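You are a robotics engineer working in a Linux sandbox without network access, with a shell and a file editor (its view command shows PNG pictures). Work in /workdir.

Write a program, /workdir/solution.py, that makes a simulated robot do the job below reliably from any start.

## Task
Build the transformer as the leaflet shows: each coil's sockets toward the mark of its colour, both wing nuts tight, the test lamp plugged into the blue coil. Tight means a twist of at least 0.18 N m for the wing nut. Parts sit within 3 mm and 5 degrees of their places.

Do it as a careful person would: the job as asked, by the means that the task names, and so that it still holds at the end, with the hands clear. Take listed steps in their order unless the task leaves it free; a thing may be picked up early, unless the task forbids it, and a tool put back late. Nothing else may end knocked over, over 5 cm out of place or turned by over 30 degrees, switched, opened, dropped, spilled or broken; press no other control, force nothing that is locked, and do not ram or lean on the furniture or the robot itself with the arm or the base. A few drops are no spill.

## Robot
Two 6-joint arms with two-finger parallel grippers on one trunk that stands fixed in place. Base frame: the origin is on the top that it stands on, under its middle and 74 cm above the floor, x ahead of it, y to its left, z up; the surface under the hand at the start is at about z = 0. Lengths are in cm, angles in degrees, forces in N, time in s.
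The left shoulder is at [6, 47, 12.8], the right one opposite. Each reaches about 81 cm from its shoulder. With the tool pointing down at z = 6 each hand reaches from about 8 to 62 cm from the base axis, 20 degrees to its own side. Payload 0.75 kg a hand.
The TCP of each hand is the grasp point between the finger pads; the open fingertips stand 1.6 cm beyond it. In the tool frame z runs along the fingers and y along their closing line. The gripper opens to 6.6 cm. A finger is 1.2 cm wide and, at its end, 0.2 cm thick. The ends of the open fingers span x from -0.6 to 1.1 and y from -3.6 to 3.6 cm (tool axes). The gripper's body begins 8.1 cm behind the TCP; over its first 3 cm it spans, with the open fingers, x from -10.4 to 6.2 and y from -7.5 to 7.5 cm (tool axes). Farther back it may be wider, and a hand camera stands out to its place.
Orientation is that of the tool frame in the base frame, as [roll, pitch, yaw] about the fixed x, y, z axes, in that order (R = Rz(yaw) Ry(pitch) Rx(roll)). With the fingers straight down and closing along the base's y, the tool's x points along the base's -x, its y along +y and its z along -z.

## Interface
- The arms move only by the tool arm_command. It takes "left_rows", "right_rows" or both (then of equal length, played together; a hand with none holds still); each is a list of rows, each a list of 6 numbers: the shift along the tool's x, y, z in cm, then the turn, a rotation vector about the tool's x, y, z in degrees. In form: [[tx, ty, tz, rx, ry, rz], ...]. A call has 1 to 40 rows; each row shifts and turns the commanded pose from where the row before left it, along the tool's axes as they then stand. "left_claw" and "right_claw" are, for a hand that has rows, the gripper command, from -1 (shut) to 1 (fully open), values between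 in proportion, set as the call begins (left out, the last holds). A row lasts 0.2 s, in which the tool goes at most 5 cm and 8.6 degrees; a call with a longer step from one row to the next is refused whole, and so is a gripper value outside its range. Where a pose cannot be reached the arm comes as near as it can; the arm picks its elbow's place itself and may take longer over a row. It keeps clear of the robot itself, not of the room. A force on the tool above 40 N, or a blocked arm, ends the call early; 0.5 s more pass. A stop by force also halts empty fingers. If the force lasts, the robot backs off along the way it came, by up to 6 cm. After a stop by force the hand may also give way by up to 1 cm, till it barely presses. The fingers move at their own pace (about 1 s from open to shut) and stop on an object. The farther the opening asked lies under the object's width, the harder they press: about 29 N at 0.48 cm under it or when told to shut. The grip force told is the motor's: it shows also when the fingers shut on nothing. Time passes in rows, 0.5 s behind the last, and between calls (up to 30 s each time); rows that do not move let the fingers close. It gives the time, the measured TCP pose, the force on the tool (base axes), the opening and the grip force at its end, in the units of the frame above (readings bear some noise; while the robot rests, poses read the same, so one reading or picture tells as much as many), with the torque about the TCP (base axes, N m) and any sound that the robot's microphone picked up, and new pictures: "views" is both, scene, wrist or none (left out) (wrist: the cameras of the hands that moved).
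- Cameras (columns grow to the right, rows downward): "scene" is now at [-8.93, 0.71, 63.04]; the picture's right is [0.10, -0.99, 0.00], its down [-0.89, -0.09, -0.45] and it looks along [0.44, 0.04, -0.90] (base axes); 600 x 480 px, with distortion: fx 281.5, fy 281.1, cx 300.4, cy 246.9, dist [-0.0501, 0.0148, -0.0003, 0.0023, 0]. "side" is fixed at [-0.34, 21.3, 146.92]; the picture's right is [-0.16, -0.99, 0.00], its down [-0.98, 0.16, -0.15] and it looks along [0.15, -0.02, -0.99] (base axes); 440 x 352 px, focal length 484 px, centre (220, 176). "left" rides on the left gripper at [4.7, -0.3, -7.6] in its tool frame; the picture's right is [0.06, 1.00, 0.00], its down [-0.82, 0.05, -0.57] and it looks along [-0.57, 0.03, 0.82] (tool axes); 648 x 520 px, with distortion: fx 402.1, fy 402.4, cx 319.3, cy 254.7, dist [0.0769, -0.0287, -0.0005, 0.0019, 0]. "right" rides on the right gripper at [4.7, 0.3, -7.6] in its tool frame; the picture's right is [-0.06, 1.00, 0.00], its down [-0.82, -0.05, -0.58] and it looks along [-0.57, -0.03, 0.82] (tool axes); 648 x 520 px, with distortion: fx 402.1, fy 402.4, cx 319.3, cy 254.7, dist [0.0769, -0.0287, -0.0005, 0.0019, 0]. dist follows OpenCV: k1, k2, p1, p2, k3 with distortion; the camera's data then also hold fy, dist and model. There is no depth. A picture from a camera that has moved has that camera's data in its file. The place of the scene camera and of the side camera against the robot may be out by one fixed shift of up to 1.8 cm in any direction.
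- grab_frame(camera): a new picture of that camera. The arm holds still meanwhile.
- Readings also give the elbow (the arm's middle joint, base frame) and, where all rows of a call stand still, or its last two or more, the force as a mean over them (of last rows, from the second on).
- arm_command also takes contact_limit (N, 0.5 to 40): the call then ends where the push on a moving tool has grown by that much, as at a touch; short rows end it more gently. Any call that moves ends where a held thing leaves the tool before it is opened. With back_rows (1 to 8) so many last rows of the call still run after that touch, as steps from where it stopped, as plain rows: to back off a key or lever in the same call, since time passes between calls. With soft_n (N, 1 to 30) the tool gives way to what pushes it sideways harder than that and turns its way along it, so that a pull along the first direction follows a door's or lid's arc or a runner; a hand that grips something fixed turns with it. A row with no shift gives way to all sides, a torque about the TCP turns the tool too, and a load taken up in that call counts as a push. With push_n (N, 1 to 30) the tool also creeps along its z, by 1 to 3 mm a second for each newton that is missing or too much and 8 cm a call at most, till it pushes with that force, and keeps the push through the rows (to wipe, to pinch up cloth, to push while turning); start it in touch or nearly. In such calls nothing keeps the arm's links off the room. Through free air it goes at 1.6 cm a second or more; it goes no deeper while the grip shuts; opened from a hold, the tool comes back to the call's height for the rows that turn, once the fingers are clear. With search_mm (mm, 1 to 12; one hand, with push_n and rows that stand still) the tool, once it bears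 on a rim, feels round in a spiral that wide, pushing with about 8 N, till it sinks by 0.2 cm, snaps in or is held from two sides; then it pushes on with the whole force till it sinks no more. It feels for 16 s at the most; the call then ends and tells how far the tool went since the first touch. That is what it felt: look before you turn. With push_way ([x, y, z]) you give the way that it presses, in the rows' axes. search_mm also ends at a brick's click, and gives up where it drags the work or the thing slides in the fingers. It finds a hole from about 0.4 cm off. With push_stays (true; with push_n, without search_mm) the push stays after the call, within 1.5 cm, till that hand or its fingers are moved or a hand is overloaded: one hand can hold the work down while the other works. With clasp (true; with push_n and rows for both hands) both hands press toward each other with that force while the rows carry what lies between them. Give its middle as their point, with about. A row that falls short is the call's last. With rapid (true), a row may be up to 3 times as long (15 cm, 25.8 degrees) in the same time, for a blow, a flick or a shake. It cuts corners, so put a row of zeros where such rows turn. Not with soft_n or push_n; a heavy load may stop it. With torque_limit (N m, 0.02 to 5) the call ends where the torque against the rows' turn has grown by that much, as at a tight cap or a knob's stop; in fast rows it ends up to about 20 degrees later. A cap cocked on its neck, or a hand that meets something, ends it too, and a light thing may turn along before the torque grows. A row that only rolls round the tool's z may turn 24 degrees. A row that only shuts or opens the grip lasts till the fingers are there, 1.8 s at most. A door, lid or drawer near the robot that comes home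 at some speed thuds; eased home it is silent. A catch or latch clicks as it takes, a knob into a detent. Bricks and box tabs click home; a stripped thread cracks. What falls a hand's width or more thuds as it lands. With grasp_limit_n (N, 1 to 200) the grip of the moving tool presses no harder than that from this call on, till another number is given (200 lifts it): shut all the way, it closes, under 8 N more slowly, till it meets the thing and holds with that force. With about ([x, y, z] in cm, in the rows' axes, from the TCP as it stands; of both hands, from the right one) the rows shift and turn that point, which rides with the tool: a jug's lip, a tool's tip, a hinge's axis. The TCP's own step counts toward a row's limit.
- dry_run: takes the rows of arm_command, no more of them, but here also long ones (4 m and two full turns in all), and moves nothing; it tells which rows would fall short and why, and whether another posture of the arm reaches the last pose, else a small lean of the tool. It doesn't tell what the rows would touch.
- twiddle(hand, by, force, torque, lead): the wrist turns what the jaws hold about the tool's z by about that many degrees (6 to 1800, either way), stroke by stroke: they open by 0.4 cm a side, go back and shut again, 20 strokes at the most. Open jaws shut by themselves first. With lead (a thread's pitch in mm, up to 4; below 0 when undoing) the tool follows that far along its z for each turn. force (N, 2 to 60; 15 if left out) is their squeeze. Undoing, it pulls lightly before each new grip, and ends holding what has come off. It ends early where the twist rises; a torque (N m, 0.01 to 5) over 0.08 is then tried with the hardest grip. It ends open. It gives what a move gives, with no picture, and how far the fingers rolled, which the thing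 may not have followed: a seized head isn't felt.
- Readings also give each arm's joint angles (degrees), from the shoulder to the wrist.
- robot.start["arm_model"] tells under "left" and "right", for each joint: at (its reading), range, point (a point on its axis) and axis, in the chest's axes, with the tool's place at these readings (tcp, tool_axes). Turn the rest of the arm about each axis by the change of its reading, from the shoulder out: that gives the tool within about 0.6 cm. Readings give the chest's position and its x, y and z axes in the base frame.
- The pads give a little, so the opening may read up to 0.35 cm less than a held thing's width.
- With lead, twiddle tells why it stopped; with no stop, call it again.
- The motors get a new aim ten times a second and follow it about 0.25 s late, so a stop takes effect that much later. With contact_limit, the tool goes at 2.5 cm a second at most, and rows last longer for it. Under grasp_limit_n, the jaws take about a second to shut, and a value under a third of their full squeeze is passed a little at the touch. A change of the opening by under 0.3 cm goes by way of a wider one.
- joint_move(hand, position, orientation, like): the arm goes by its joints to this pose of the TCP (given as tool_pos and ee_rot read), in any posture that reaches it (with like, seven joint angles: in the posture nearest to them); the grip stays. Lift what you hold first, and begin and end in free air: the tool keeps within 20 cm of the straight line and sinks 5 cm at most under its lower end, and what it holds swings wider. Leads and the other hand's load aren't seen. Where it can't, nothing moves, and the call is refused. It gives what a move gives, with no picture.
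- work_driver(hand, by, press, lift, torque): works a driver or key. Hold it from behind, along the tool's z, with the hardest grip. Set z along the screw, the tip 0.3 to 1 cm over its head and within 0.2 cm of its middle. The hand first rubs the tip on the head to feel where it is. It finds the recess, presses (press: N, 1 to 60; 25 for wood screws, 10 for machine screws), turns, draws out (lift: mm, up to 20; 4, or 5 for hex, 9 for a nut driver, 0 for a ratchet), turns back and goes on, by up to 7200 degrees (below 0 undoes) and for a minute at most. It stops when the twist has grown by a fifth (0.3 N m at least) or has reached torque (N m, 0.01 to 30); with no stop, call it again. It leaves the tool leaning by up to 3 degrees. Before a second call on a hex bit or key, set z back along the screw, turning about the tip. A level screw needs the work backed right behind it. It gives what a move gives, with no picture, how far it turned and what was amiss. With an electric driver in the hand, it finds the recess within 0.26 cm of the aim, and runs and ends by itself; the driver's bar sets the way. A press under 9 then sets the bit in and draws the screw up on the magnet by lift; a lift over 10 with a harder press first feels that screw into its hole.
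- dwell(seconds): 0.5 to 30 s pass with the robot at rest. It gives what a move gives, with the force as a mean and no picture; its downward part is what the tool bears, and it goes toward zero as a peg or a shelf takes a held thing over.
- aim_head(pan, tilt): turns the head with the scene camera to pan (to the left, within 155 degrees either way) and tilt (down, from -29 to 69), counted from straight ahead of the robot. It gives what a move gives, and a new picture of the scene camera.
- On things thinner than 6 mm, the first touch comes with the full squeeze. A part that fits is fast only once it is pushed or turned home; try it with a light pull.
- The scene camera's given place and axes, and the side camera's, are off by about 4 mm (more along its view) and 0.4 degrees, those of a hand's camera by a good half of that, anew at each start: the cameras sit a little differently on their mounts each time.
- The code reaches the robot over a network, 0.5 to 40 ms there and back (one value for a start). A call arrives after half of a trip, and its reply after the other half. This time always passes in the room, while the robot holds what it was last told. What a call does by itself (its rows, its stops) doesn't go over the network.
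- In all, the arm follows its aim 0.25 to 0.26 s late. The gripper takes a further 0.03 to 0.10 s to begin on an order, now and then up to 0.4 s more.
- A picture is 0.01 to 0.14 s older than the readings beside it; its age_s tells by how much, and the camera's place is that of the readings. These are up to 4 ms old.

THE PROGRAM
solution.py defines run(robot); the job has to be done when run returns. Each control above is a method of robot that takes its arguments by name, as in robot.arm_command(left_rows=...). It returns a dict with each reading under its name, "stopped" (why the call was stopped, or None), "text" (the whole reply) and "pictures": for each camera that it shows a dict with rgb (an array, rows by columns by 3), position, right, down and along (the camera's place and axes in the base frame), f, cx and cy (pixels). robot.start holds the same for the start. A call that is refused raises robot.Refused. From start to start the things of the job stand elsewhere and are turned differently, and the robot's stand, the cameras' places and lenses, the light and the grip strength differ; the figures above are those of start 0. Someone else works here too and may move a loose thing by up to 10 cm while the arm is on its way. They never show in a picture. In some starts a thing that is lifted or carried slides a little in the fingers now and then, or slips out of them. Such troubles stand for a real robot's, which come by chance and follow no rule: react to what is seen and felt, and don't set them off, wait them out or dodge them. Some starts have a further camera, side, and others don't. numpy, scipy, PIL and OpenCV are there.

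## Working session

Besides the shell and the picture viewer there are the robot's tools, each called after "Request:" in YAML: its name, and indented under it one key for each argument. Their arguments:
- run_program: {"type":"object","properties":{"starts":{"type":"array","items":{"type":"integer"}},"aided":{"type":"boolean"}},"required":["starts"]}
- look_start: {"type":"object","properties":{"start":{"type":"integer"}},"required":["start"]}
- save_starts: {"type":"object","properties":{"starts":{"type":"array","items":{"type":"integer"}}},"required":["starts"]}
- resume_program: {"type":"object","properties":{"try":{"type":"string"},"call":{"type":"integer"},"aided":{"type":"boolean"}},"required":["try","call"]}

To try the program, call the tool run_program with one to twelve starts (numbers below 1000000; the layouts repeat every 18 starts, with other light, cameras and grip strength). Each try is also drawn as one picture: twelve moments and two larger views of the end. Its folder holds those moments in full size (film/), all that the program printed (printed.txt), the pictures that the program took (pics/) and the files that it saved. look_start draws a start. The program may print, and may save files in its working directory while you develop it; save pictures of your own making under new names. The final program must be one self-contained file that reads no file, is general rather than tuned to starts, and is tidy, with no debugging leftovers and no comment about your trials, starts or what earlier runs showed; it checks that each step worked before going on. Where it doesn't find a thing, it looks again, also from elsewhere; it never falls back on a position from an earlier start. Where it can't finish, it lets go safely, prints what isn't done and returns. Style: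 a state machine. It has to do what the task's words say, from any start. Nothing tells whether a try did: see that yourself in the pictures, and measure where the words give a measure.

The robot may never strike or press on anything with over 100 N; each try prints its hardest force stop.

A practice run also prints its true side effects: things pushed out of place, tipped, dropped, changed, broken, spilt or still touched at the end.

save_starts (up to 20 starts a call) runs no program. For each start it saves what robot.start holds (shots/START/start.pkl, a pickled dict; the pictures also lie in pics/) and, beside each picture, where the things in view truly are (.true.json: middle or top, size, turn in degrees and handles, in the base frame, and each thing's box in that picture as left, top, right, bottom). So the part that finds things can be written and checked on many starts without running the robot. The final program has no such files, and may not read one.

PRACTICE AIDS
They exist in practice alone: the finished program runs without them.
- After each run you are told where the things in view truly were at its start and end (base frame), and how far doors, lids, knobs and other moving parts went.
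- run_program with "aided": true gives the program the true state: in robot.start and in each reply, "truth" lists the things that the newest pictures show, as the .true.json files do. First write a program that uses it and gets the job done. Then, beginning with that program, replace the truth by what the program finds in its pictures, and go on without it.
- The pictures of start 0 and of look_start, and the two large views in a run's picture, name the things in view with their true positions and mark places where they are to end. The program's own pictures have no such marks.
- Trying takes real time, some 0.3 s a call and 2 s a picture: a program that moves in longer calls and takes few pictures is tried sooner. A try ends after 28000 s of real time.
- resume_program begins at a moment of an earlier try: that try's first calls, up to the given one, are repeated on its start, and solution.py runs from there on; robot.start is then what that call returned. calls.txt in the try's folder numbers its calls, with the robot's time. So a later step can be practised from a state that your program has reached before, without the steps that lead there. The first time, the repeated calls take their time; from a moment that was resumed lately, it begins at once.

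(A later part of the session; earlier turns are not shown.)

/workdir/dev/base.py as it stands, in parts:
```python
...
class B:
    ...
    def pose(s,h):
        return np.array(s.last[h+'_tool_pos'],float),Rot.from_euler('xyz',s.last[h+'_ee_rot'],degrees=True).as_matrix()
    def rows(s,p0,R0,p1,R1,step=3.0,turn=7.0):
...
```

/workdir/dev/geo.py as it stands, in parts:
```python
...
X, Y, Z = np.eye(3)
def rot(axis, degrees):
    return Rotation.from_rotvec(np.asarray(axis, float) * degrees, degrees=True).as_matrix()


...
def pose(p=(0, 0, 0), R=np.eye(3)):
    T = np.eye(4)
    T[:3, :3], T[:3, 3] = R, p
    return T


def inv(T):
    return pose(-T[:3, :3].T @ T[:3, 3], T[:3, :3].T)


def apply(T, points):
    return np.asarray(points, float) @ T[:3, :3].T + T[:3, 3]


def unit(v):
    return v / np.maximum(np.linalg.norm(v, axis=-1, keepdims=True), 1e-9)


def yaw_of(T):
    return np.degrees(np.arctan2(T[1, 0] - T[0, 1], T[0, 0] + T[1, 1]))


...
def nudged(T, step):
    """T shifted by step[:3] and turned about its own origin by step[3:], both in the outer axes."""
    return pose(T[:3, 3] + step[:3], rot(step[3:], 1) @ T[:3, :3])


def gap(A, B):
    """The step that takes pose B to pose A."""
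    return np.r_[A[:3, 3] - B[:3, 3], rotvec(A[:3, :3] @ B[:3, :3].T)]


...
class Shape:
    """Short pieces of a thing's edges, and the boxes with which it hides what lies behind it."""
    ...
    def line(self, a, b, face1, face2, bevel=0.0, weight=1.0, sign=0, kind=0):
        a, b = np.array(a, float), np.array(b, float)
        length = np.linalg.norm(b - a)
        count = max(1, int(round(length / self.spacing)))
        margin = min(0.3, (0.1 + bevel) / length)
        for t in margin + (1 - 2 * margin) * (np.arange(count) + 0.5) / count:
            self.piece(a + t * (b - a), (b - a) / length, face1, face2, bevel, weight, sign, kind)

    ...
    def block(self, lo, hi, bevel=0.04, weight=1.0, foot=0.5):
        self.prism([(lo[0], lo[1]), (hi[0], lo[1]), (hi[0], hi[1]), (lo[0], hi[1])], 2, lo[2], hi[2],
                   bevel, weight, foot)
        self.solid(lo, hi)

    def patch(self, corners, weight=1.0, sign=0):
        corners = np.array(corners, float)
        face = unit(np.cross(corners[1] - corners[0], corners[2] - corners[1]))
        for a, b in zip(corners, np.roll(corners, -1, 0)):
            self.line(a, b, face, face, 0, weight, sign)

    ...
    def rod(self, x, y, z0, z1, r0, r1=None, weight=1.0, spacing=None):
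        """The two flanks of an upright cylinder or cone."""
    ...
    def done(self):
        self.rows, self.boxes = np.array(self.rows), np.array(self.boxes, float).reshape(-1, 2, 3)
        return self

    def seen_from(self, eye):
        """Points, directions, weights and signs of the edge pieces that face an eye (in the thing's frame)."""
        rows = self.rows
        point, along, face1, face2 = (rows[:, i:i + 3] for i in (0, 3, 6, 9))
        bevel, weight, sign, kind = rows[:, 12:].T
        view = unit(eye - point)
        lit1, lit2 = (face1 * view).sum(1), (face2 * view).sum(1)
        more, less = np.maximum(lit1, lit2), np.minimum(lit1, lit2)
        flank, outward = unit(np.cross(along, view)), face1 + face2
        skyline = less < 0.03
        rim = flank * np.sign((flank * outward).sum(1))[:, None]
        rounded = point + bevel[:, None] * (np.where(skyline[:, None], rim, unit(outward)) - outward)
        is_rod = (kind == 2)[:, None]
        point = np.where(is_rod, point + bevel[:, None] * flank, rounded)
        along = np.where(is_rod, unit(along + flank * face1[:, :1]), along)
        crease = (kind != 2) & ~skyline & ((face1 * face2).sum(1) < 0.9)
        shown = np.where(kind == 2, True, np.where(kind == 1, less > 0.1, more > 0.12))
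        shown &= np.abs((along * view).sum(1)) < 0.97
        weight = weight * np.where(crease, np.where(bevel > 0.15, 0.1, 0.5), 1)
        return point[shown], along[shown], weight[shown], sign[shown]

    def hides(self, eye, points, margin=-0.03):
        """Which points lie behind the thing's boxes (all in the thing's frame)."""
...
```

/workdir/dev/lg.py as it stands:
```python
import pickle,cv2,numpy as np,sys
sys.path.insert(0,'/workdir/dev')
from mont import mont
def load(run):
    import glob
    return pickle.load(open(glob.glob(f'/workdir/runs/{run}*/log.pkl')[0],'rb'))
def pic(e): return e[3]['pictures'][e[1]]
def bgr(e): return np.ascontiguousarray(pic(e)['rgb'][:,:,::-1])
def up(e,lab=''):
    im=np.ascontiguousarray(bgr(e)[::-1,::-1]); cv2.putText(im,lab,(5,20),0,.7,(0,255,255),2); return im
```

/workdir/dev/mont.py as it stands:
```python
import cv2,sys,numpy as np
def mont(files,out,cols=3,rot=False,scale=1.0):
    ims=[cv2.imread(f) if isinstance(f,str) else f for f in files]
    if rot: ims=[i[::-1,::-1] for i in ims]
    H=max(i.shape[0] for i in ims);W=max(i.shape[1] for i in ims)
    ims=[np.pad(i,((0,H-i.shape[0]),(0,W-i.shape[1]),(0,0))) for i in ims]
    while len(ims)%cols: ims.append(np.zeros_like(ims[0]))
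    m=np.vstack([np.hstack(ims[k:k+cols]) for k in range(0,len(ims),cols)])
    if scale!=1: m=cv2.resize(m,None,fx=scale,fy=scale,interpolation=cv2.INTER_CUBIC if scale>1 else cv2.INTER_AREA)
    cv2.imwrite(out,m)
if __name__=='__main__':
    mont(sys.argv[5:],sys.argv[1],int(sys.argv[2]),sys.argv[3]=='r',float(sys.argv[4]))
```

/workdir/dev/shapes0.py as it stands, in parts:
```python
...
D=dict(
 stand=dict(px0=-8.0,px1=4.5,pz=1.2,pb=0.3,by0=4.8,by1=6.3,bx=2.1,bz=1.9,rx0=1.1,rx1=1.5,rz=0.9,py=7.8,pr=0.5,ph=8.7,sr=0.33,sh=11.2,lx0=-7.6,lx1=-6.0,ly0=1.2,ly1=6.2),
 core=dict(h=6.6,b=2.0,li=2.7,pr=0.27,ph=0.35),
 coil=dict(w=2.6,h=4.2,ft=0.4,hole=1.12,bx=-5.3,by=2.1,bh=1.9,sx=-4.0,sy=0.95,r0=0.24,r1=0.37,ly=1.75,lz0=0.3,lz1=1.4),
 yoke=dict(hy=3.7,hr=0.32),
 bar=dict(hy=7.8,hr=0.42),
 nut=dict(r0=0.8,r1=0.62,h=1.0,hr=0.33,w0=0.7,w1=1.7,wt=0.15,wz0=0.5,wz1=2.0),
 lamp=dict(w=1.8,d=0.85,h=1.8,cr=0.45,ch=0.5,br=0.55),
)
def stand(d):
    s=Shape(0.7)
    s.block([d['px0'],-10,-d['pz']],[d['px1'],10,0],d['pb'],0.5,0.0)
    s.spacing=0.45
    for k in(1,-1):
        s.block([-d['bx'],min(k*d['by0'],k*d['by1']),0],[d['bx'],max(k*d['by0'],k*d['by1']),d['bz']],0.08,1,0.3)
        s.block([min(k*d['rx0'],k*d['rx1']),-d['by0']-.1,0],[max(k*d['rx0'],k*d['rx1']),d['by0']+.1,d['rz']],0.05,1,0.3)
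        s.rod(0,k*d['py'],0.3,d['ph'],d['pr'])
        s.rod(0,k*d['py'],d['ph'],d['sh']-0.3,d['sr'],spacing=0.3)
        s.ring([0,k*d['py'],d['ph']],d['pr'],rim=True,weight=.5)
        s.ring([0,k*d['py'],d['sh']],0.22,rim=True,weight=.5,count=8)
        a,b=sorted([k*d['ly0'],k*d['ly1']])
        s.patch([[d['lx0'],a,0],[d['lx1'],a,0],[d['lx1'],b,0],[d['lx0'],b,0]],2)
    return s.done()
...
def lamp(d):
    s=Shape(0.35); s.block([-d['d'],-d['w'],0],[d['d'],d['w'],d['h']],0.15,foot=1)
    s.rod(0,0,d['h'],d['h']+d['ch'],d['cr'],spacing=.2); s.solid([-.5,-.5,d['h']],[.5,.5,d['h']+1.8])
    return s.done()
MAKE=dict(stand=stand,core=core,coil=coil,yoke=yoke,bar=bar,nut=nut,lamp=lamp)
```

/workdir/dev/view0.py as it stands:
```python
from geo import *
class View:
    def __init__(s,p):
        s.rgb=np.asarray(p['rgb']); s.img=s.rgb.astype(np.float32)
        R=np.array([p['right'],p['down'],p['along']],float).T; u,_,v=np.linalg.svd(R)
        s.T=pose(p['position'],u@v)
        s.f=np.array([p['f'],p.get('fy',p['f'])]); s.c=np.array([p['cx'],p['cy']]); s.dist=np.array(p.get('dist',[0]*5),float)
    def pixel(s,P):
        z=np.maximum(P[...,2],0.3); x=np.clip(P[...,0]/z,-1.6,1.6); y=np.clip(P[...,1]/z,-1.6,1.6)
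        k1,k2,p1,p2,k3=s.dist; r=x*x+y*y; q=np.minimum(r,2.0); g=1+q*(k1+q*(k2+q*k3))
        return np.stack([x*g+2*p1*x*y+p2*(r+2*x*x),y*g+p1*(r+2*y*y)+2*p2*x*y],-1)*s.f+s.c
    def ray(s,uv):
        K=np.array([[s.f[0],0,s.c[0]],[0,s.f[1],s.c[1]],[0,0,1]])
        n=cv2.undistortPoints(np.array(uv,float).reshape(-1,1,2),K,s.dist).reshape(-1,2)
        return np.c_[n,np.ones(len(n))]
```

```bash
cd /workdir; cat > dev/fit0.py <<'E'
from view0 import *
import shapes0
FING=dict(xb=0.15,xf=1.15,zt=1.5,e=0.02,tx=-1.6,ty=0.48,ox=2.35,oy=1.17)
def finger_pts(w,k,d=FING):
    h=w/2
    B=np.array([d['xb'],k*(h+d['e']),d['zt']]);F=np.array([d['xf'],k*(h+d['e']),d['zt']])
    T=np.array([d['tx'],k*(h+d['ty']),-4]);O=np.array([d['ox'],k*(h+d['oy']),-3]);F2=F+[0,k*.15,0]
    return B,F,T,F2,O
def finger_mask(v,M,w,grow=5):
    m=np.zeros(v.rgb.shape[:2],np.uint8); C=inv(M)
    for k in(1,-1):
        B,F,T,F2,O=finger_pts(w,k)
        pts=[B+(T-B)*t for t in np.linspace(1,0,8)]+[F]+[F2+(O-F2)*t for t in np.linspace(0,1.3,8)]
        uv=v.pixel(apply(C,pts)); far=uv[-1]+(uv[-1]-uv[-4])*8
        uv=np.r_[uv,[far,[far[0],900],[uv[0,0],900]]]
        cv2.fillPoly(m,[np.round(uv).astype(np.int32)],1)
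    return cv2.dilate(m,np.ones((2*grow+1,)*2,np.uint8))>0
def tool(rd,h): return pose(rd[h+'_tool_pos'],Rotation.from_euler('xyz',rd[h+'_ee_rot'],degrees=True).as_matrix())
def samples(v,C,bodies,which=None):
    out=[];eye=C[:3,3];Ci=inv(C);H,W=v.rgb.shape[:2]
    for i,(s,T) in enumerate(bodies):
        if which is not None and i not in which: continue
        p,t,w,sg=s.seen_from(apply(inv(T),eye)); P=apply(T,p); t=t@T[:3,:3].T
        Pc=apply(Ci,P); uv=v.pixel(Pc)
        ok=(Pc[:,2]>2)&(uv[:,0]>4)&(uv[:,0]<W-5)&(uv[:,1]>4)&(uv[:,1]<H-5)&(w>0)
        ok[ok]&=~v.mask[uv[ok,1].astype(int),uv[ok,0].astype(int)]
        for s2,T2 in bodies:
            if ok.any(): ok[ok]&=~s2.hides(apply(inv(T2),eye),apply(inv(T2),P[ok]))
        out.append((P[ok],t[ok],w[ok],sg[ok],np.full(ok.sum(),i)))
    return [np.concatenate(a) for a in zip(*out)]
def proj(v,C,P,t):
    Ci=inv(C); uv=v.pixel(apply(Ci,P)); d=unit(v.pixel(apply(Ci,P+0.01*t))-uv)
    return uv,np.c_[-d[:,1],d[:,0]]
def peaks(v,uv,n,sg,reach):
    off=np.arange(-reach-2,reach+3); t=np.c_[n[:,1],-n[:,0]]
    g=(uv[:,None,None]+off[None,:,None,None]*n[:,None,None]+np.arange(-3,3.1,1.5)[None,None,:,None]*t[:,None,None]).astype(np.float32)
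    N=len(uv); g=g.reshape(N,-1,2)
    pr=cv2.remap(v.img,g[...,0],g[...,1],cv2.INTER_LINEAR,borderMode=cv2.BORDER_REPLICATE).reshape(N,len(off),-1,3).mean(2)
    d=(pr[:,2:]-pr[:,:-2])/2; s=np.sqrt((d*d).mean(2))
    s*=(sg[:,None]*d.sum(2)>=0)
    a,b,c=s[:,:-2],s[:,1:-1],s[:,2:]
    pk=(b>a)&(b>=c); pos=off[2:-2]+np.where(pk,0.5*(a-c)/np.minimum(a-2*b+c,-1e-6),0)
    rel=b/(1.2+0.025*pr[:,2:-2].mean(2))
    return pos,pk*rel**2/(1+rel**2)*np.sqrt(b/b.max(1,keepdims=True).clip(1e-6))
def jac(v,C,P):
    Pc=apply(inv(C),P); z=Pc[:,2]
    J=np.zeros((len(P),2,3)); J[:,0,0]=v.f[0]/z; J[:,1,1]=v.f[1]/z; J[:,:,2]=-v.f*Pc[:,:2]/z[:,None]**2
    return J@C[:3,:3].T
def six(J,P,o): return np.concatenate([J,np.radians(np.cross((P-o)[:,None],J))],2)
def match(v,C,S,sig,reach):
    P,t,w,sg,ids=S; uv,n=proj(v,C,P,t); pos,sc=peaks(v,uv,n,sg,reach)
    k=sc*np.exp(-0.5*(pos/sig)**2); j=k.argmax(1); r=np.arange(len(j))
    d=pos[r,j]; conf=k[r,j]/(k.sum(1)+0.1)
    return uv,n,d,conf,k[r,j]
def draw(v,C,bodies,scale=1):
    S=samples(v,C,bodies); im=cv2.resize(v.rgb[:,:,::-1],None,fx=scale,fy=scale,interpolation=cv2.INTER_CUBIC)
    if len(S[0]):
      uv,n,d,conf,q=match(v,C,S,1.2,4)
      for p,nn,qq in zip(uv,n,q):
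        t=np.array([nn[1],-nn[0]])*1.5; p=(p+.5)*scale-.5
        cv2.line(im,tuple(np.round((p-t)*16).astype(int)),tuple(np.round((p+t)*16).astype(int)),(0,255,0) if qq>.25 else (255,0,255),1,cv2.LINE_AA,4)
    e=cv2.resize(v.mask.astype(np.uint8),None,fx=scale,fy=scale,interpolation=0); im[cv2.morphologyEx(e,cv2.MORPH_GRADIENT,np.ones((2,2)))>0]=(0,200,200)
    return np.ascontiguousarray(im[::-1,::-1])
def edge_maps(v,wide):
    g=cv2.GaussianBlur(v.img,(0,0),0.8); gx=cv2.Sobel(g,-1,1,0)/8; gy=cv2.Sobel(g,-1,0,1)/8; lev=1.5+0.03*g.mean(2); maps=[]
    for k in range(8):
        c,s=np.cos(k*np.pi/8),np.sin(k*np.pi/8)
        a=np.sqrt(((c*gx+s*gy)**2).mean(2)); b=np.sqrt(((c*gy-s*gx)**2).mean(2))
        r=(np.maximum(a-2*b,0)/lev)**2; m=(r/(1+r)).astype(np.float32); m[v.mask]=0
        m=cv2.GaussianBlur(cv2.dilate(m,np.ones((2*wide+1,)*2,np.uint8)),(0,0),wide)
        m-=0.7*cv2.blur(m,(41,41)); m[v.mask]=0.05; m[[0,-1]]=0.05; m[:,[0,-1]]=0.05
        maps.append(m)
    return np.array(maps)
def refine(v,T,T0,M,bodies,sd,sigs=(6,4,3,2,1.5,1,1,1)):
    for sig in sigs:
        C=T@M; S=samples(v,C,bodies); uv,n,d,conf,q=match(v,C,S,sig,int(2.5*sig+1))
        A=-np.einsum('ni,nij->nj',n,six(jac(v,C,S[0]),S[0],T[:3,3])); w=S[2]*conf/sig**2
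        H=A.T@(A*w[:,None])+np.diag(1/sd**2); T=nudged(T,np.linalg.solve(H,A.T@(w*d)-gap(T,T0)/sd**2))
    return T,(q*S[2]).sum()/S[2].sum()
def locate(v,T0,M,bodies,sd,top=6):
    C=T0@M; S=samples(v,C,bodies); uv,n=proj(v,C,S[0],S[1]); maps=edge_maps(v,3)
    J=-six(jac(v,C,S[0]),S[0],T0[:3,3])*sd
    sel=np.random.default_rng(0).permutation(len(uv))[:250]
    U,a,V=np.linalg.svd(J[sel].reshape(-1,6)/np.sqrt(len(sel)),full_matrices=False)
    ax=[np.arange(-np.floor(2.5*x/6),np.floor(2.5*x/6)+.1)*6/x for x in a[:4]]
    G=np.stack(np.meshgrid(*ax),-1).reshape(-1,4); G=G[(G**2).sum(1)<8]@V[:4]
    k=np.round(np.arctan2(n[sel,1],n[sel,0])/np.pi*8).astype(int)%8
    q=uv[sel]+(G@J[sel].reshape(-1,6).T).reshape(len(G),-1,2)
    sc=maps[k,q[...,1].clip(0,519).astype(int),q[...,0].clip(0,647).astype(int)]@S[2][sel]
    best=[]
    for _ in range(top):
        j=sc.argmax(); best.append(refine(v,nudged(T0,G[j]*sd),T0,M,bodies,sd)); sc[np.abs(q-q[j]).mean((1,2))<7]=-1e9
    return max(best,key=lambda b:b[1])
def world(D,cx=27.1):
    S={k:shapes0.MAKE[k](D[k]) for k in D}
    def at(x,y,z,yaw,off=0): R=rot(Z,yaw); return pose(np.array([x,y,z])+R@[off,0,0],R)
    return [('stand',at(cx,-2,2.2,0)),('core',at(35.6,19.5,1,0)),('coil',at(24.5,22.8,1,8,1.35)),('coil',at(24.8,14.1,1,-6,1.35)),('yoke',at(38.4,-27.5,1,86)),('bar',at(29.8,-22.5,1.8,0)),('nut',at(20.9,-16,1,110)),('nut',at(23.3,-21.2,1,110)),('lamp',at(22.1,-27.5,2.6,0))],S
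E
cat > /tmp/f.py <<'E'
import sys; sys.path.insert(0,'/workdir/dev')
from lg import *; from fit0 import *
L=load('003'); Wd,S=world(shapes0.D); bodies=[(S[k],T) for k,T in Wd]
ims=[];out={}
for i in list(range(16))+list(range(51,62)):
    e=L[i];h=e[1];v=View(pic(e));T0=tool(e[2],h);M=inv(T0)@v.T; v.mask=finger_mask(v,M,e[2][h+'_grip_width'],8)
    T,q=locate(v,T0,M,bodies,np.array([.7,.7,.7,3,3,3])); print(i,gap(T,T0).round(2),round(q,2)); out[i]=T
    if i in(2,3,5,11,52,56): ims.append(draw(v,T@M,bodies))
mont(ims,'/tmp/v/a.png',3); pickle.dump(out,open('/tmp/T.pkl','wb'))
E
time python3 /tmp/f.py
```

```text
0 [ 0.54  0.33 -0.41  0.91  1.91 -0.18] 0.52
1 [ 0.77  0.26 -0.29  1.12  2.35 -0.51] 0.41
2 [ 0.97  0.41 -0.74  0.16  1.27 -0.18] 0.44
3 [ 0.83  0.32 -0.74  0.53  1.3   0.53] 0.42
4 [ 0.65  0.06 -0.55  0.08  1.92  0.07] 0.49
5 [ 0.51 -0.08 -0.82 -2.12  1.54 -1.5 ] 0.49
6 [ 0.72 -0.38 -0.81 -2.78  0.93 -1.  ] 0.5
7 [ 0.16 -0.74 -0.02 -1.36  1.25  0.01] 0.41
8 [ 0.06 -0.68  0.12 -1.81  0.63  2.29] 0.39
9 [ 0.96 -0.11 -1.5  -3.47  0.73 -0.02] 0.45
10 [ 0.27  0.18 -0.18 -1.1   1.47  0.06] 0.73
11 [ 0.33  0.02 -0.24 -0.35  1.6   0.27] 0.59
12 [ 0.79  0.33 -0.02  0.59  2.38  1.32] 0.53
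13 [ 0.77  0.55 -0.    0.02  2.68  0.3 ] 0.55
14 [ 0.21  0.07 -0.13 -1.38  1.91  0.09] 0.53
15 [ 0.34  0.09 -0.15 -0.95  2.11 -0.03] 0.54
51 [ 0.55  0.15  0.19 -0.33 -0.93  2.77] 0.58
52 [ 0.62 -0.01  0.34 -0.84  0.12  2.67] 0.65
53 [ 0.36 -0.06 -0.12  0.17 -0.19  2.73] 0.6
54 [ 0.6   0.24  0.12 -0.76 -0.52  2.66] 0.83
55 [ 0.27 -0.08 -0.3  -0.3  -0.63  2.76] 0.73
56 [-0.42  0.13 -0.13 -1.65 -1.79  1.41] 0.41
57 [ 0.83 -0.17  0.32 -2.2  -1.67  3.93] 0.39
58 [-0.05  0.11 -0.19 -0.83  0.24  2.77] 0.64
59 [ 0.61 -0.2  -0.75  0.77 -0.62  3.29] 0.48
60 [ 1.02  0.09 -0.46 -1.25  0.03  1.43] 0.47
61 [ 1.02  0.08 -0.87 -0.71 -1.11  1.96] 0.52
real	0m18.958s
user	0m21.668s
sys	0m0.807s
```

View /tmp/v/a.png

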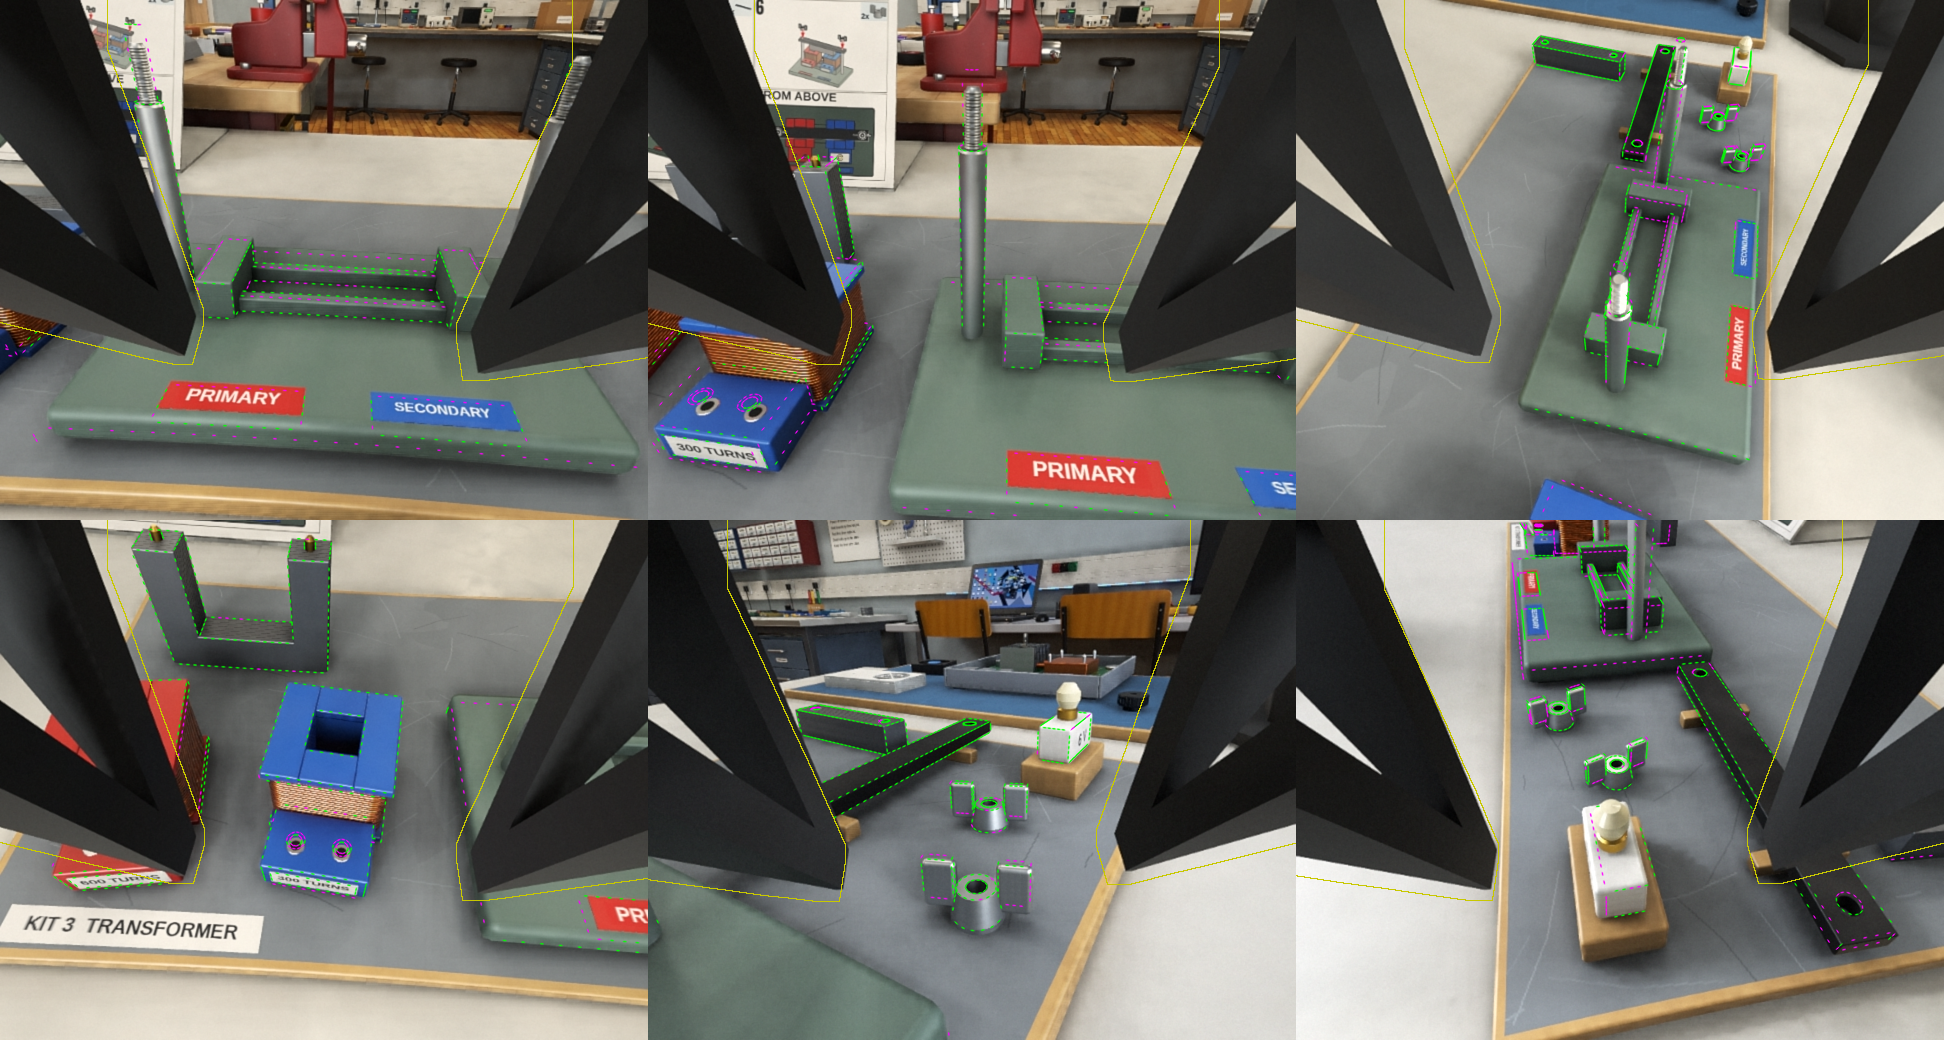

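```bash
cd /workdir; python3 - <<'E'
s=open('dev/geo.py').read()
s=s.replace("def seen_from(self, eye):","def seen_from(self, eye, every=False):")
s=s.replace("        return point[shown], along[shown], weight[shown], sign[shown]","        if every: return point, shown\n        return point[shown], along[shown], weight[shown], sign[shown]")
open('dev/geo.py','w').write(s)
s=open('dev/shapes0.py').read()
s=s.replace(" lamp=dict("," board=dict(rim=0.3,hx=1.45,hy=2.25,hz=1.6),\n lamp=dict(")
s=s.replace("MAKE=dict(","""def board(d):
    s=Shape(1.2); r=d['rim']; s.block([-13,-30,-1],[13,30,0],0.15,0.5,0.3); s.patch([[-13+r,-30+r,0],[13-r,-30+r,0],[13-r,30-r,0],[-13+r,30-r,0]],1,1)
    return s.done()
MAKE=dict(board=board,""")
s=s.replace("s.rod(0,0,d['h'],d['h']+d['ch']","s.rod(0,0,d['h'],d['h']+0.45")
s=s.replace("[d['px0'],-10,-d['pz']],[d['px1'],10,0]","[d['px0'],-10,-d['pz']],[d['px0']+12.5,10,0]")
open('dev/shapes0.py','w').write(s)
s=open('dev/fit0.py').read()
s=s.replace("('lamp',at(22.1,-27.5,2.6,0))]","('lamp',at(22.1,-27.5,2.6,0)),('board',at(30.6,-2,1,0))]")
s=s.replace("p,t,w,sg=s.seen_from(apply(inv(T),eye));","p,t,w,sg=s.seen_from(apply(inv(T),eye)); idx=np.flatnonzero(s.seen_from(apply(inv(T),eye),True)[1]);")
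s=s.replace("np.full(ok.sum(),i)))","np.c_[np.full(ok.sum(),i),idx[ok]]))")
s=s.replace("np.linspace(1,0,8)","np.linspace(1.4,0,10)")
open('dev/fit0.py','w').write(s)
E
cat > dev/calib.py <<'E'
import sys; sys.path.insert(0,'/workdir/dev')
from lg import *; from fit0 import *
import copy
D=copy.deepcopy(shapes0.D); D['coil']['sx']=-4.25; D['stand']['sh']=11.2
Wd,S=world(D); BT=[T for k,T in Wd]; kinds=[k for k,T in Wd]; BT0=list(BT)
views=[]
for run,idx in(('003',list(range(16))+list(range(51,62))),('002',range(7,16))):
    L=load(run)
    for i in idx:
        e=L[i];h=e[1];v=View(pic(e));v.T0=tool(e[2],h);v.M=inv(v.T0)@v.T; v.mask=finger_mask(v,v.M,e[2][h+'_grip_width'],14)
        v.X,q=locate(v,v.T0,v.M,list(zip([S[k] for k in kinds],BT)),np.array([.7,.7,.7,3,3,3]),3); v.name=(run,i,h); v.rd=e[2]; views.append(v)
keys=[(k,n) for k in D for n in D[k] if (k,n) not in[('stand','pb'),('stand','pz'),('core','ph')]]; D0=copy.deepcopy(D)
nv,nb,nk=len(views),len(BT),len(keys); N=6*nv+6*nb+nk
for it,sig in enumerate([6,6,5,5,4,4,3,3,3,2,2,2,1.5,1.5,1.2,1,1,1,1,1]):
    S={k:shapes0.MAKE[k](D[k]) for k in D}; bodies=list(zip([S[k] for k in kinds],BT)); S2={}
    for k,n in keys:
        for eps in(1e-4,-1e-4):
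            d=dict(D[k]); d[n]+=eps; s=shapes0.MAKE[k](d)
            if len(s.rows)==len(S[k].rows): S2[k,n]=(s,eps); break
    H=np.zeros((N,N)); g=np.zeros(N); tot=[]
    for a,v in enumerate(views):
        C=v.X@v.M; Sm=samples(v,C,bodies); uv,n,d,conf,q=match(v,C,Sm,sig,int(2.5*sig+1)); P=Sm[0]; ids=Sm[4]
        J=jac(v,C,P); nJ=np.einsum('ni,nij->nj',n,J); A=np.zeros((len(P),N))
        A[:,6*a:6*a+6]=-np.einsum('ni,nij->nj',n,six(J,P,v.X[:3,3]))
        for b in np.unique(ids[:,0]):
            m=ids[:,0]==b; A[m,6*nv+6*b:6*nv+6*b+6]=np.einsum('ni,nij->nj',n[m],six(J[m],P[m],BT[b][:3,3]))
            eye=apply(inv(BT[b]),C[:3,3]); p0=S[kinds[b]].seen_from(eye,True)[0][ids[m,1]]
            for c,(k,nm) in enumerate(keys):
                if k==kinds[b]:
                    s,eps=S2[k,nm]; A[m,6*nv+6*nb+c]=(nJ[m]*(((s.seen_from(eye,True)[0][ids[m,1]]-p0)/eps)@BT[b][:3,:3].T)).sum(1)
        w=Sm[2]*conf/sig**2; H+=A.T@(A*w[:,None]); g+=A.T@(w*d); v.q=(q*Sm[2]).sum()/Sm[2].sum(); tot.append(v.q)
        sd=np.array([1,1,1,4,4,4.]); sl=slice(6*a,6*a+6); H[sl,sl]+=np.diag(1/sd**2); g[sl]-=gap(v.X,v.T0)/sd**2
    for b in range(nb):
        sd=np.array([.3 if b==0 else .02,.02,{0:.2,8:.2}.get(b,.002),.01,.01,.3]); sl=slice(6*nv+6*b,6*nv+6*b+6); H[sl,sl]+=np.diag(1/sd**2); g[sl]-=gap(BT[b],BT0[b])/sd**2
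    for c,(k,nm) in enumerate(keys):
        j=6*nv+6*nb+c; H[j,j]+=1/.2**2; g[j]-=(D[k][nm]-D0[k][nm])/.2**2
    x=np.linalg.solve(H,g)*1.3
    for a,v in enumerate(views): v.X=nudged(v.X,x[6*a:6*a+6])
    for b in range(nb): BT[b]=nudged(BT[b],x[6*nv+6*b:6*nv+6*b+6])
    for c,(k,nm) in enumerate(keys): D[k][nm]+=x[6*nv+6*nb+c]
    if it in(7,12):
        for v in views:
            X_,q=locate(v,v.X,v.M,bodies,np.array([.4,.4,.4,1.5,1.5,1.5]),3); v.X=X_
for k in D: print(k,{n:round(float(x),3) for n,x in D[k].items()})
for k,T in zip(kinds,BT): print(k,T[:3,3].round(2),round(yaw_of(T),2))
for v in views: print(v.name,gap(v.X,v.T0).round(2),round(v.q,2),v.rd[v.name[2]+'_joint angles'])
pickle.dump((D,kinds,BT,[(v.name,v.X,v.M,v.T0) for v in views]),open('/workdir/dev/cal.pkl','wb'))
mont([draw(v,v.X@v.M,bodies) for v in views if v.name[1] in(2,3,5,8,52,56) and v.name[0]=='003'],'/tmp/v/a.png',3)
E
time python3 dev/calib.py
```

```text
stand {'px0': -7.51, 'px1': 4.5, 'pz': 1.2, 'pb': 0.3, 'by0': 4.761, 'by1': 6.387, 'bx': 2.169, 'bz': 1.98, 'rx0': 1.067, 'rx1': 1.636, 'rz': 0.732, 'py': 7.804, 'pr': 0.517, 'ph': 8.56, 'sr': 0.286, 'sh': 10.643, 'lx0': -7.402, 'lx1': -5.889, 'ly0': 1.197, 'ly1': 6.209}
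core {'h': 6.605, 'b': 1.939, 'li': 2.716, 'pr': 0.243, 'ph': 0.35}
coil {'w': 2.596, 'h': 4.179, 'ft': 0.035, 'hole': 1.075, 'bx': -5.275, 'by': 2.182, 'bh': 1.692, 'sx': -4.18, 'sy': 0.95, 'r0': 0.2, 'r1': 0.369, 'ly': 1.815, 'lz0': 0.217, 'lz1': 1.351}
yoke {'hy': 3.718, 'hr': 0.292}
bar {'hy': 7.797, 'hr': 0.354}
nut {'r0': 0.641, 'r1': 0.638, 'h': 1.115, 'hr': 0.31, 'w0': 0.641, 'w1': 1.651, 'wt': 0.148, 'wz0': 0.365, 'wz1': 1.937}
board {'rim': 0.385, 'hx': 1.45, 'hy': 2.25, 'hz': 1.6}
lamp {'w': 1.806, 'd': 0.879, 'h': 1.699, 'cr': 0.45, 'ch': 0.5, 'br': 0.55}
stand [26.61 -2.01  2.8 ] -0.04
core [35.64 19.5   1.  ] -0.03
coil [25.81 23.01  1.  ] 8.0
coil [26.11 14.01  1.  ] -6.06
yoke [ 38.4  -27.51   1.  ] 85.97
bar [ 29.81 -22.52   1.8 ] -0.03
nut [ 20.9  -16.01   1.  ] 109.7
nut [ 23.3  -21.21   1.  ] 110.18
lamp [ 22.08 -27.51   2.68] 0.06
board [30.63 -2.    1.  ] -0.04
('003', 0, 'left') [ 0.34  0.43 -0.15  0.23  1.95 -0.4 ] 0.81 [86.5, 13.0, 0.0, 89.6, -25.5, 77.4, 92.0]
('003', 1, 'left') [ 0.44  0.45 -0.13  0.24  1.72 -0.51] 0.8 [86.9, 27.2, 0.0, 68.2, -25.8, 84.0, 89.7]
('003', 2, 'left') [ 0.47  0.38 -0.12  0.29  1.69 -0.15] 0.74 [87.0, 30.0, 0.0, 75.7, -26.4, 74.3, 94.5]
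('003', 3, 'left') [ 0.41  0.41 -0.15  0.12  1.63 -0.07] 0.78 [84.1, 17.6, 0.0, 94.0, -27.2, 68.7, 94.2]
('003', 4, 'left') [ 0.25  0.28 -0.14 -1.03  1.56 -0.81] 0.79 [64.1, 18.9, 0.0, 73.4, -0.4, 87.5, 64.0]
('003', 5, 'left') [-0.   -0.3  -0.12 -1.14  1.53 -0.64] 0.79 [62.6, 15.1, 0.0, 80.1, -0.3, 85.6, -17.4]
('003', 6, 'left') [ 0.13 -0.44  0.23 -1.32  0.7  -0.13] 0.77 [51.7, -0.2, 0.0, 109.5, 19.1, 52.9, -48.0]
('003', 7, 'left') [ 0.01 -0.58  0.02 -1.69  0.57 -0.13] 0.78 [38.8, -12.6, 0.0, 124.3, 13.9, 59.2, -57.5]
('003', 8, 'left') [ 0.2  -0.65  0.11 -1.58 -0.07  0.18] 0.71 [26.7, -17.5, 0.0, 142.0, 30.7, 48.1, -83.2]
('003', 9, 'left') [ 0.24 -0.53  0.15 -1.7  -0.1   0.27] 0.7 [20.1, -0.7, 0.0, 124.6, 31.3, 51.2, -88.7]
('003', 10, 'left') [ 0.3   0.19 -0.21 -1.06  1.39 -0.21] 0.83 [49.1, 3.7, 0.0, 106.7, -7.7, 63.6, 52.4]
('003', 11, 'left') [ 0.22  0.15 -0.19 -0.74  1.52 -0.17] 0.81 [68.4, 3.9, 0.0, 109.6, -0.4, 65.9, 68.5]
('003', 12, 'left') [ 0.41  0.5  -0.16  0.32  1.61  0.58] 0.81 [89.9, 7.4, 0.0, 121.8, -37.0, 56.1, 112.8]
('003', 13, 'left') [ 0.43  0.49 -0.26  0.45  1.32  0.64] 0.81 [89.9, -4.0, 0.0, 138.1, -39.2, 53.4, 116.2]
('003', 14, 'left') [ 0.19  0.11 -0.31 -1.08  1.24 -0.21] 0.86 [56.8, -8.6, 0.0, 122.8, -0.3, 65.5, 56.9]
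('003', 15, 'left') [ 0.17  0.17 -0.24 -1.01  1.47 -0.37] 0.84 [60.9, -3.3, 0.0, 111.1, 0.0, 72.0, 61.0]
('003', 51, 'right') [ 0.62  0.21  0.26 -0.75 -0.47  2.65] 0.82 [88.1, 4.5, 0.0, 126.6, -38.1, 54.5, 112.4]
('003', 52, 'right') [ 0.72 -0.2   0.31 -0.66  0.08  2.63] 0.76 [79.4, 21.7, 0.0, 99.7, -20.0, 82.4, 145.7]
('003', 53, 'right') [ 0.35 -0.08 -0.2   0.06 -0.61  2.72] 0.78 [55.0, 12.6, 0.0, 109.5, 16.9, 70.4, 47.5]
('003', 54, 'right') [ 0.62  0.23  0.16 -0.79 -0.34  2.63] 0.84 [83.7, -16.2, 0.0, 147.9, -39.2, 52.0, 109.5]
('003', 55, 'right') [ 0.33 -0.1  -0.28 -0.11 -0.34  2.69] 0.82 [40.6, -4.0, 0.0, 124.6, 13.2, 74.6, 35.2]
('003', 56, 'right') [ 0.01  0.05 -0.24 -0.73 -0.45  2.74] 0.76 [41.6, -22.2, 0.0, 140.2, 7.5, 54.3, -42.2]
('003', 57, 'right') [-0.03  0.05 -0.13 -0.74 -0.32  2.62] 0.81 [43.6, 0.5, 0.0, 116.8, 0.5, 62.2, -46.4]
('003', 58, 'right') [-0.08  0.09 -0.17 -0.78 -0.08  2.73] 0.81 [30.9, 9.1, 0.0, 109.6, 0.4, 61.5, -59.5]
('003', 59, 'right') [ 0.14 -0.01  0.02 -0.54 -0.46  2.35] 0.82 [60.6, 13.1, 0.0, 83.9, -0.1, 83.0, -29.8]
('003', 60, 'right') [ 0.58 -0.01 -0.04 -0.5  -0.64  2.39] 0.76 [61.6, 13.1, 0.0, 84.7, -0.1, 82.6, 61.2]
('003', 61, 'right') [ 0.59 -0.    0.04 -0.41 -0.71  2.1 ] 0.79 [66.1, 27.2, 0.0, 60.6, -0.2, 92.1, 65.7]
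('002', 7, 'left') [ 0.39  0.55 -0.16  1.83 -0.91 -3.34] 0.84 [48.7, 2.2, 0.0, 104.2, 0.4, 73.5, 48.4]
('002', 8, 'left') [ 0.61  0.57 -0.27  1.54 -1.32 -3.6 ] 0.84 [66.8, -4.5, 0.0, 118.6, 0.0, 65.9, 66.6]
('002', 9, 'left') [ 0.52  0.57 -0.25  1.72 -1.2  -3.57] 0.84 [60.4, -2.5, 0.0, 116.1, 0.0, 65.8, 60.5]
('002', 10, 'left') [ 0.55  0.31 -0.3   1.37 -1.61 -2.63] 0.8 [74.3, 31.6, 0.0, 51.0, -0.1, 97.2, 74.0]
('002', 11, 'left') [ 0.18  0.6  -1.43  2.94 -0.21 -1.9 ] 0.86 [62.8, 51.4, 0.0, 16.2, 17.2, 119.0, 70.5]
('002', 12, 'right') [-0.39  0.42 -0.08  2.48  0.7   3.42] 0.73 [63.7, 0.9, 0.0, 119.6, 0.2, 58.9, 63.4]
('002', 13, 'right') [-0.43  0.52 -0.04  2.59  0.52  3.44] 0.77 [55.7, -15.1, 0.0, 131.8, -0.1, 63.2, 55.5]
('002', 14, 'right') [-0.28  0.39 -0.04  2.56  0.33  3.42] 0.78 [50.3, 0.1, 0.0, 117.5, -0.1, 62.5, 50.2]
('002', 15, 'right') [-0.09  0.26  0.1   2.94 -0.02  3.29] 0.74 [33.8, 6.7, 0.0, 111.1, 0.1, 62.5, 33.7]
real	1m14.322s
user	1m43.391s
sys	0m1.057s
```

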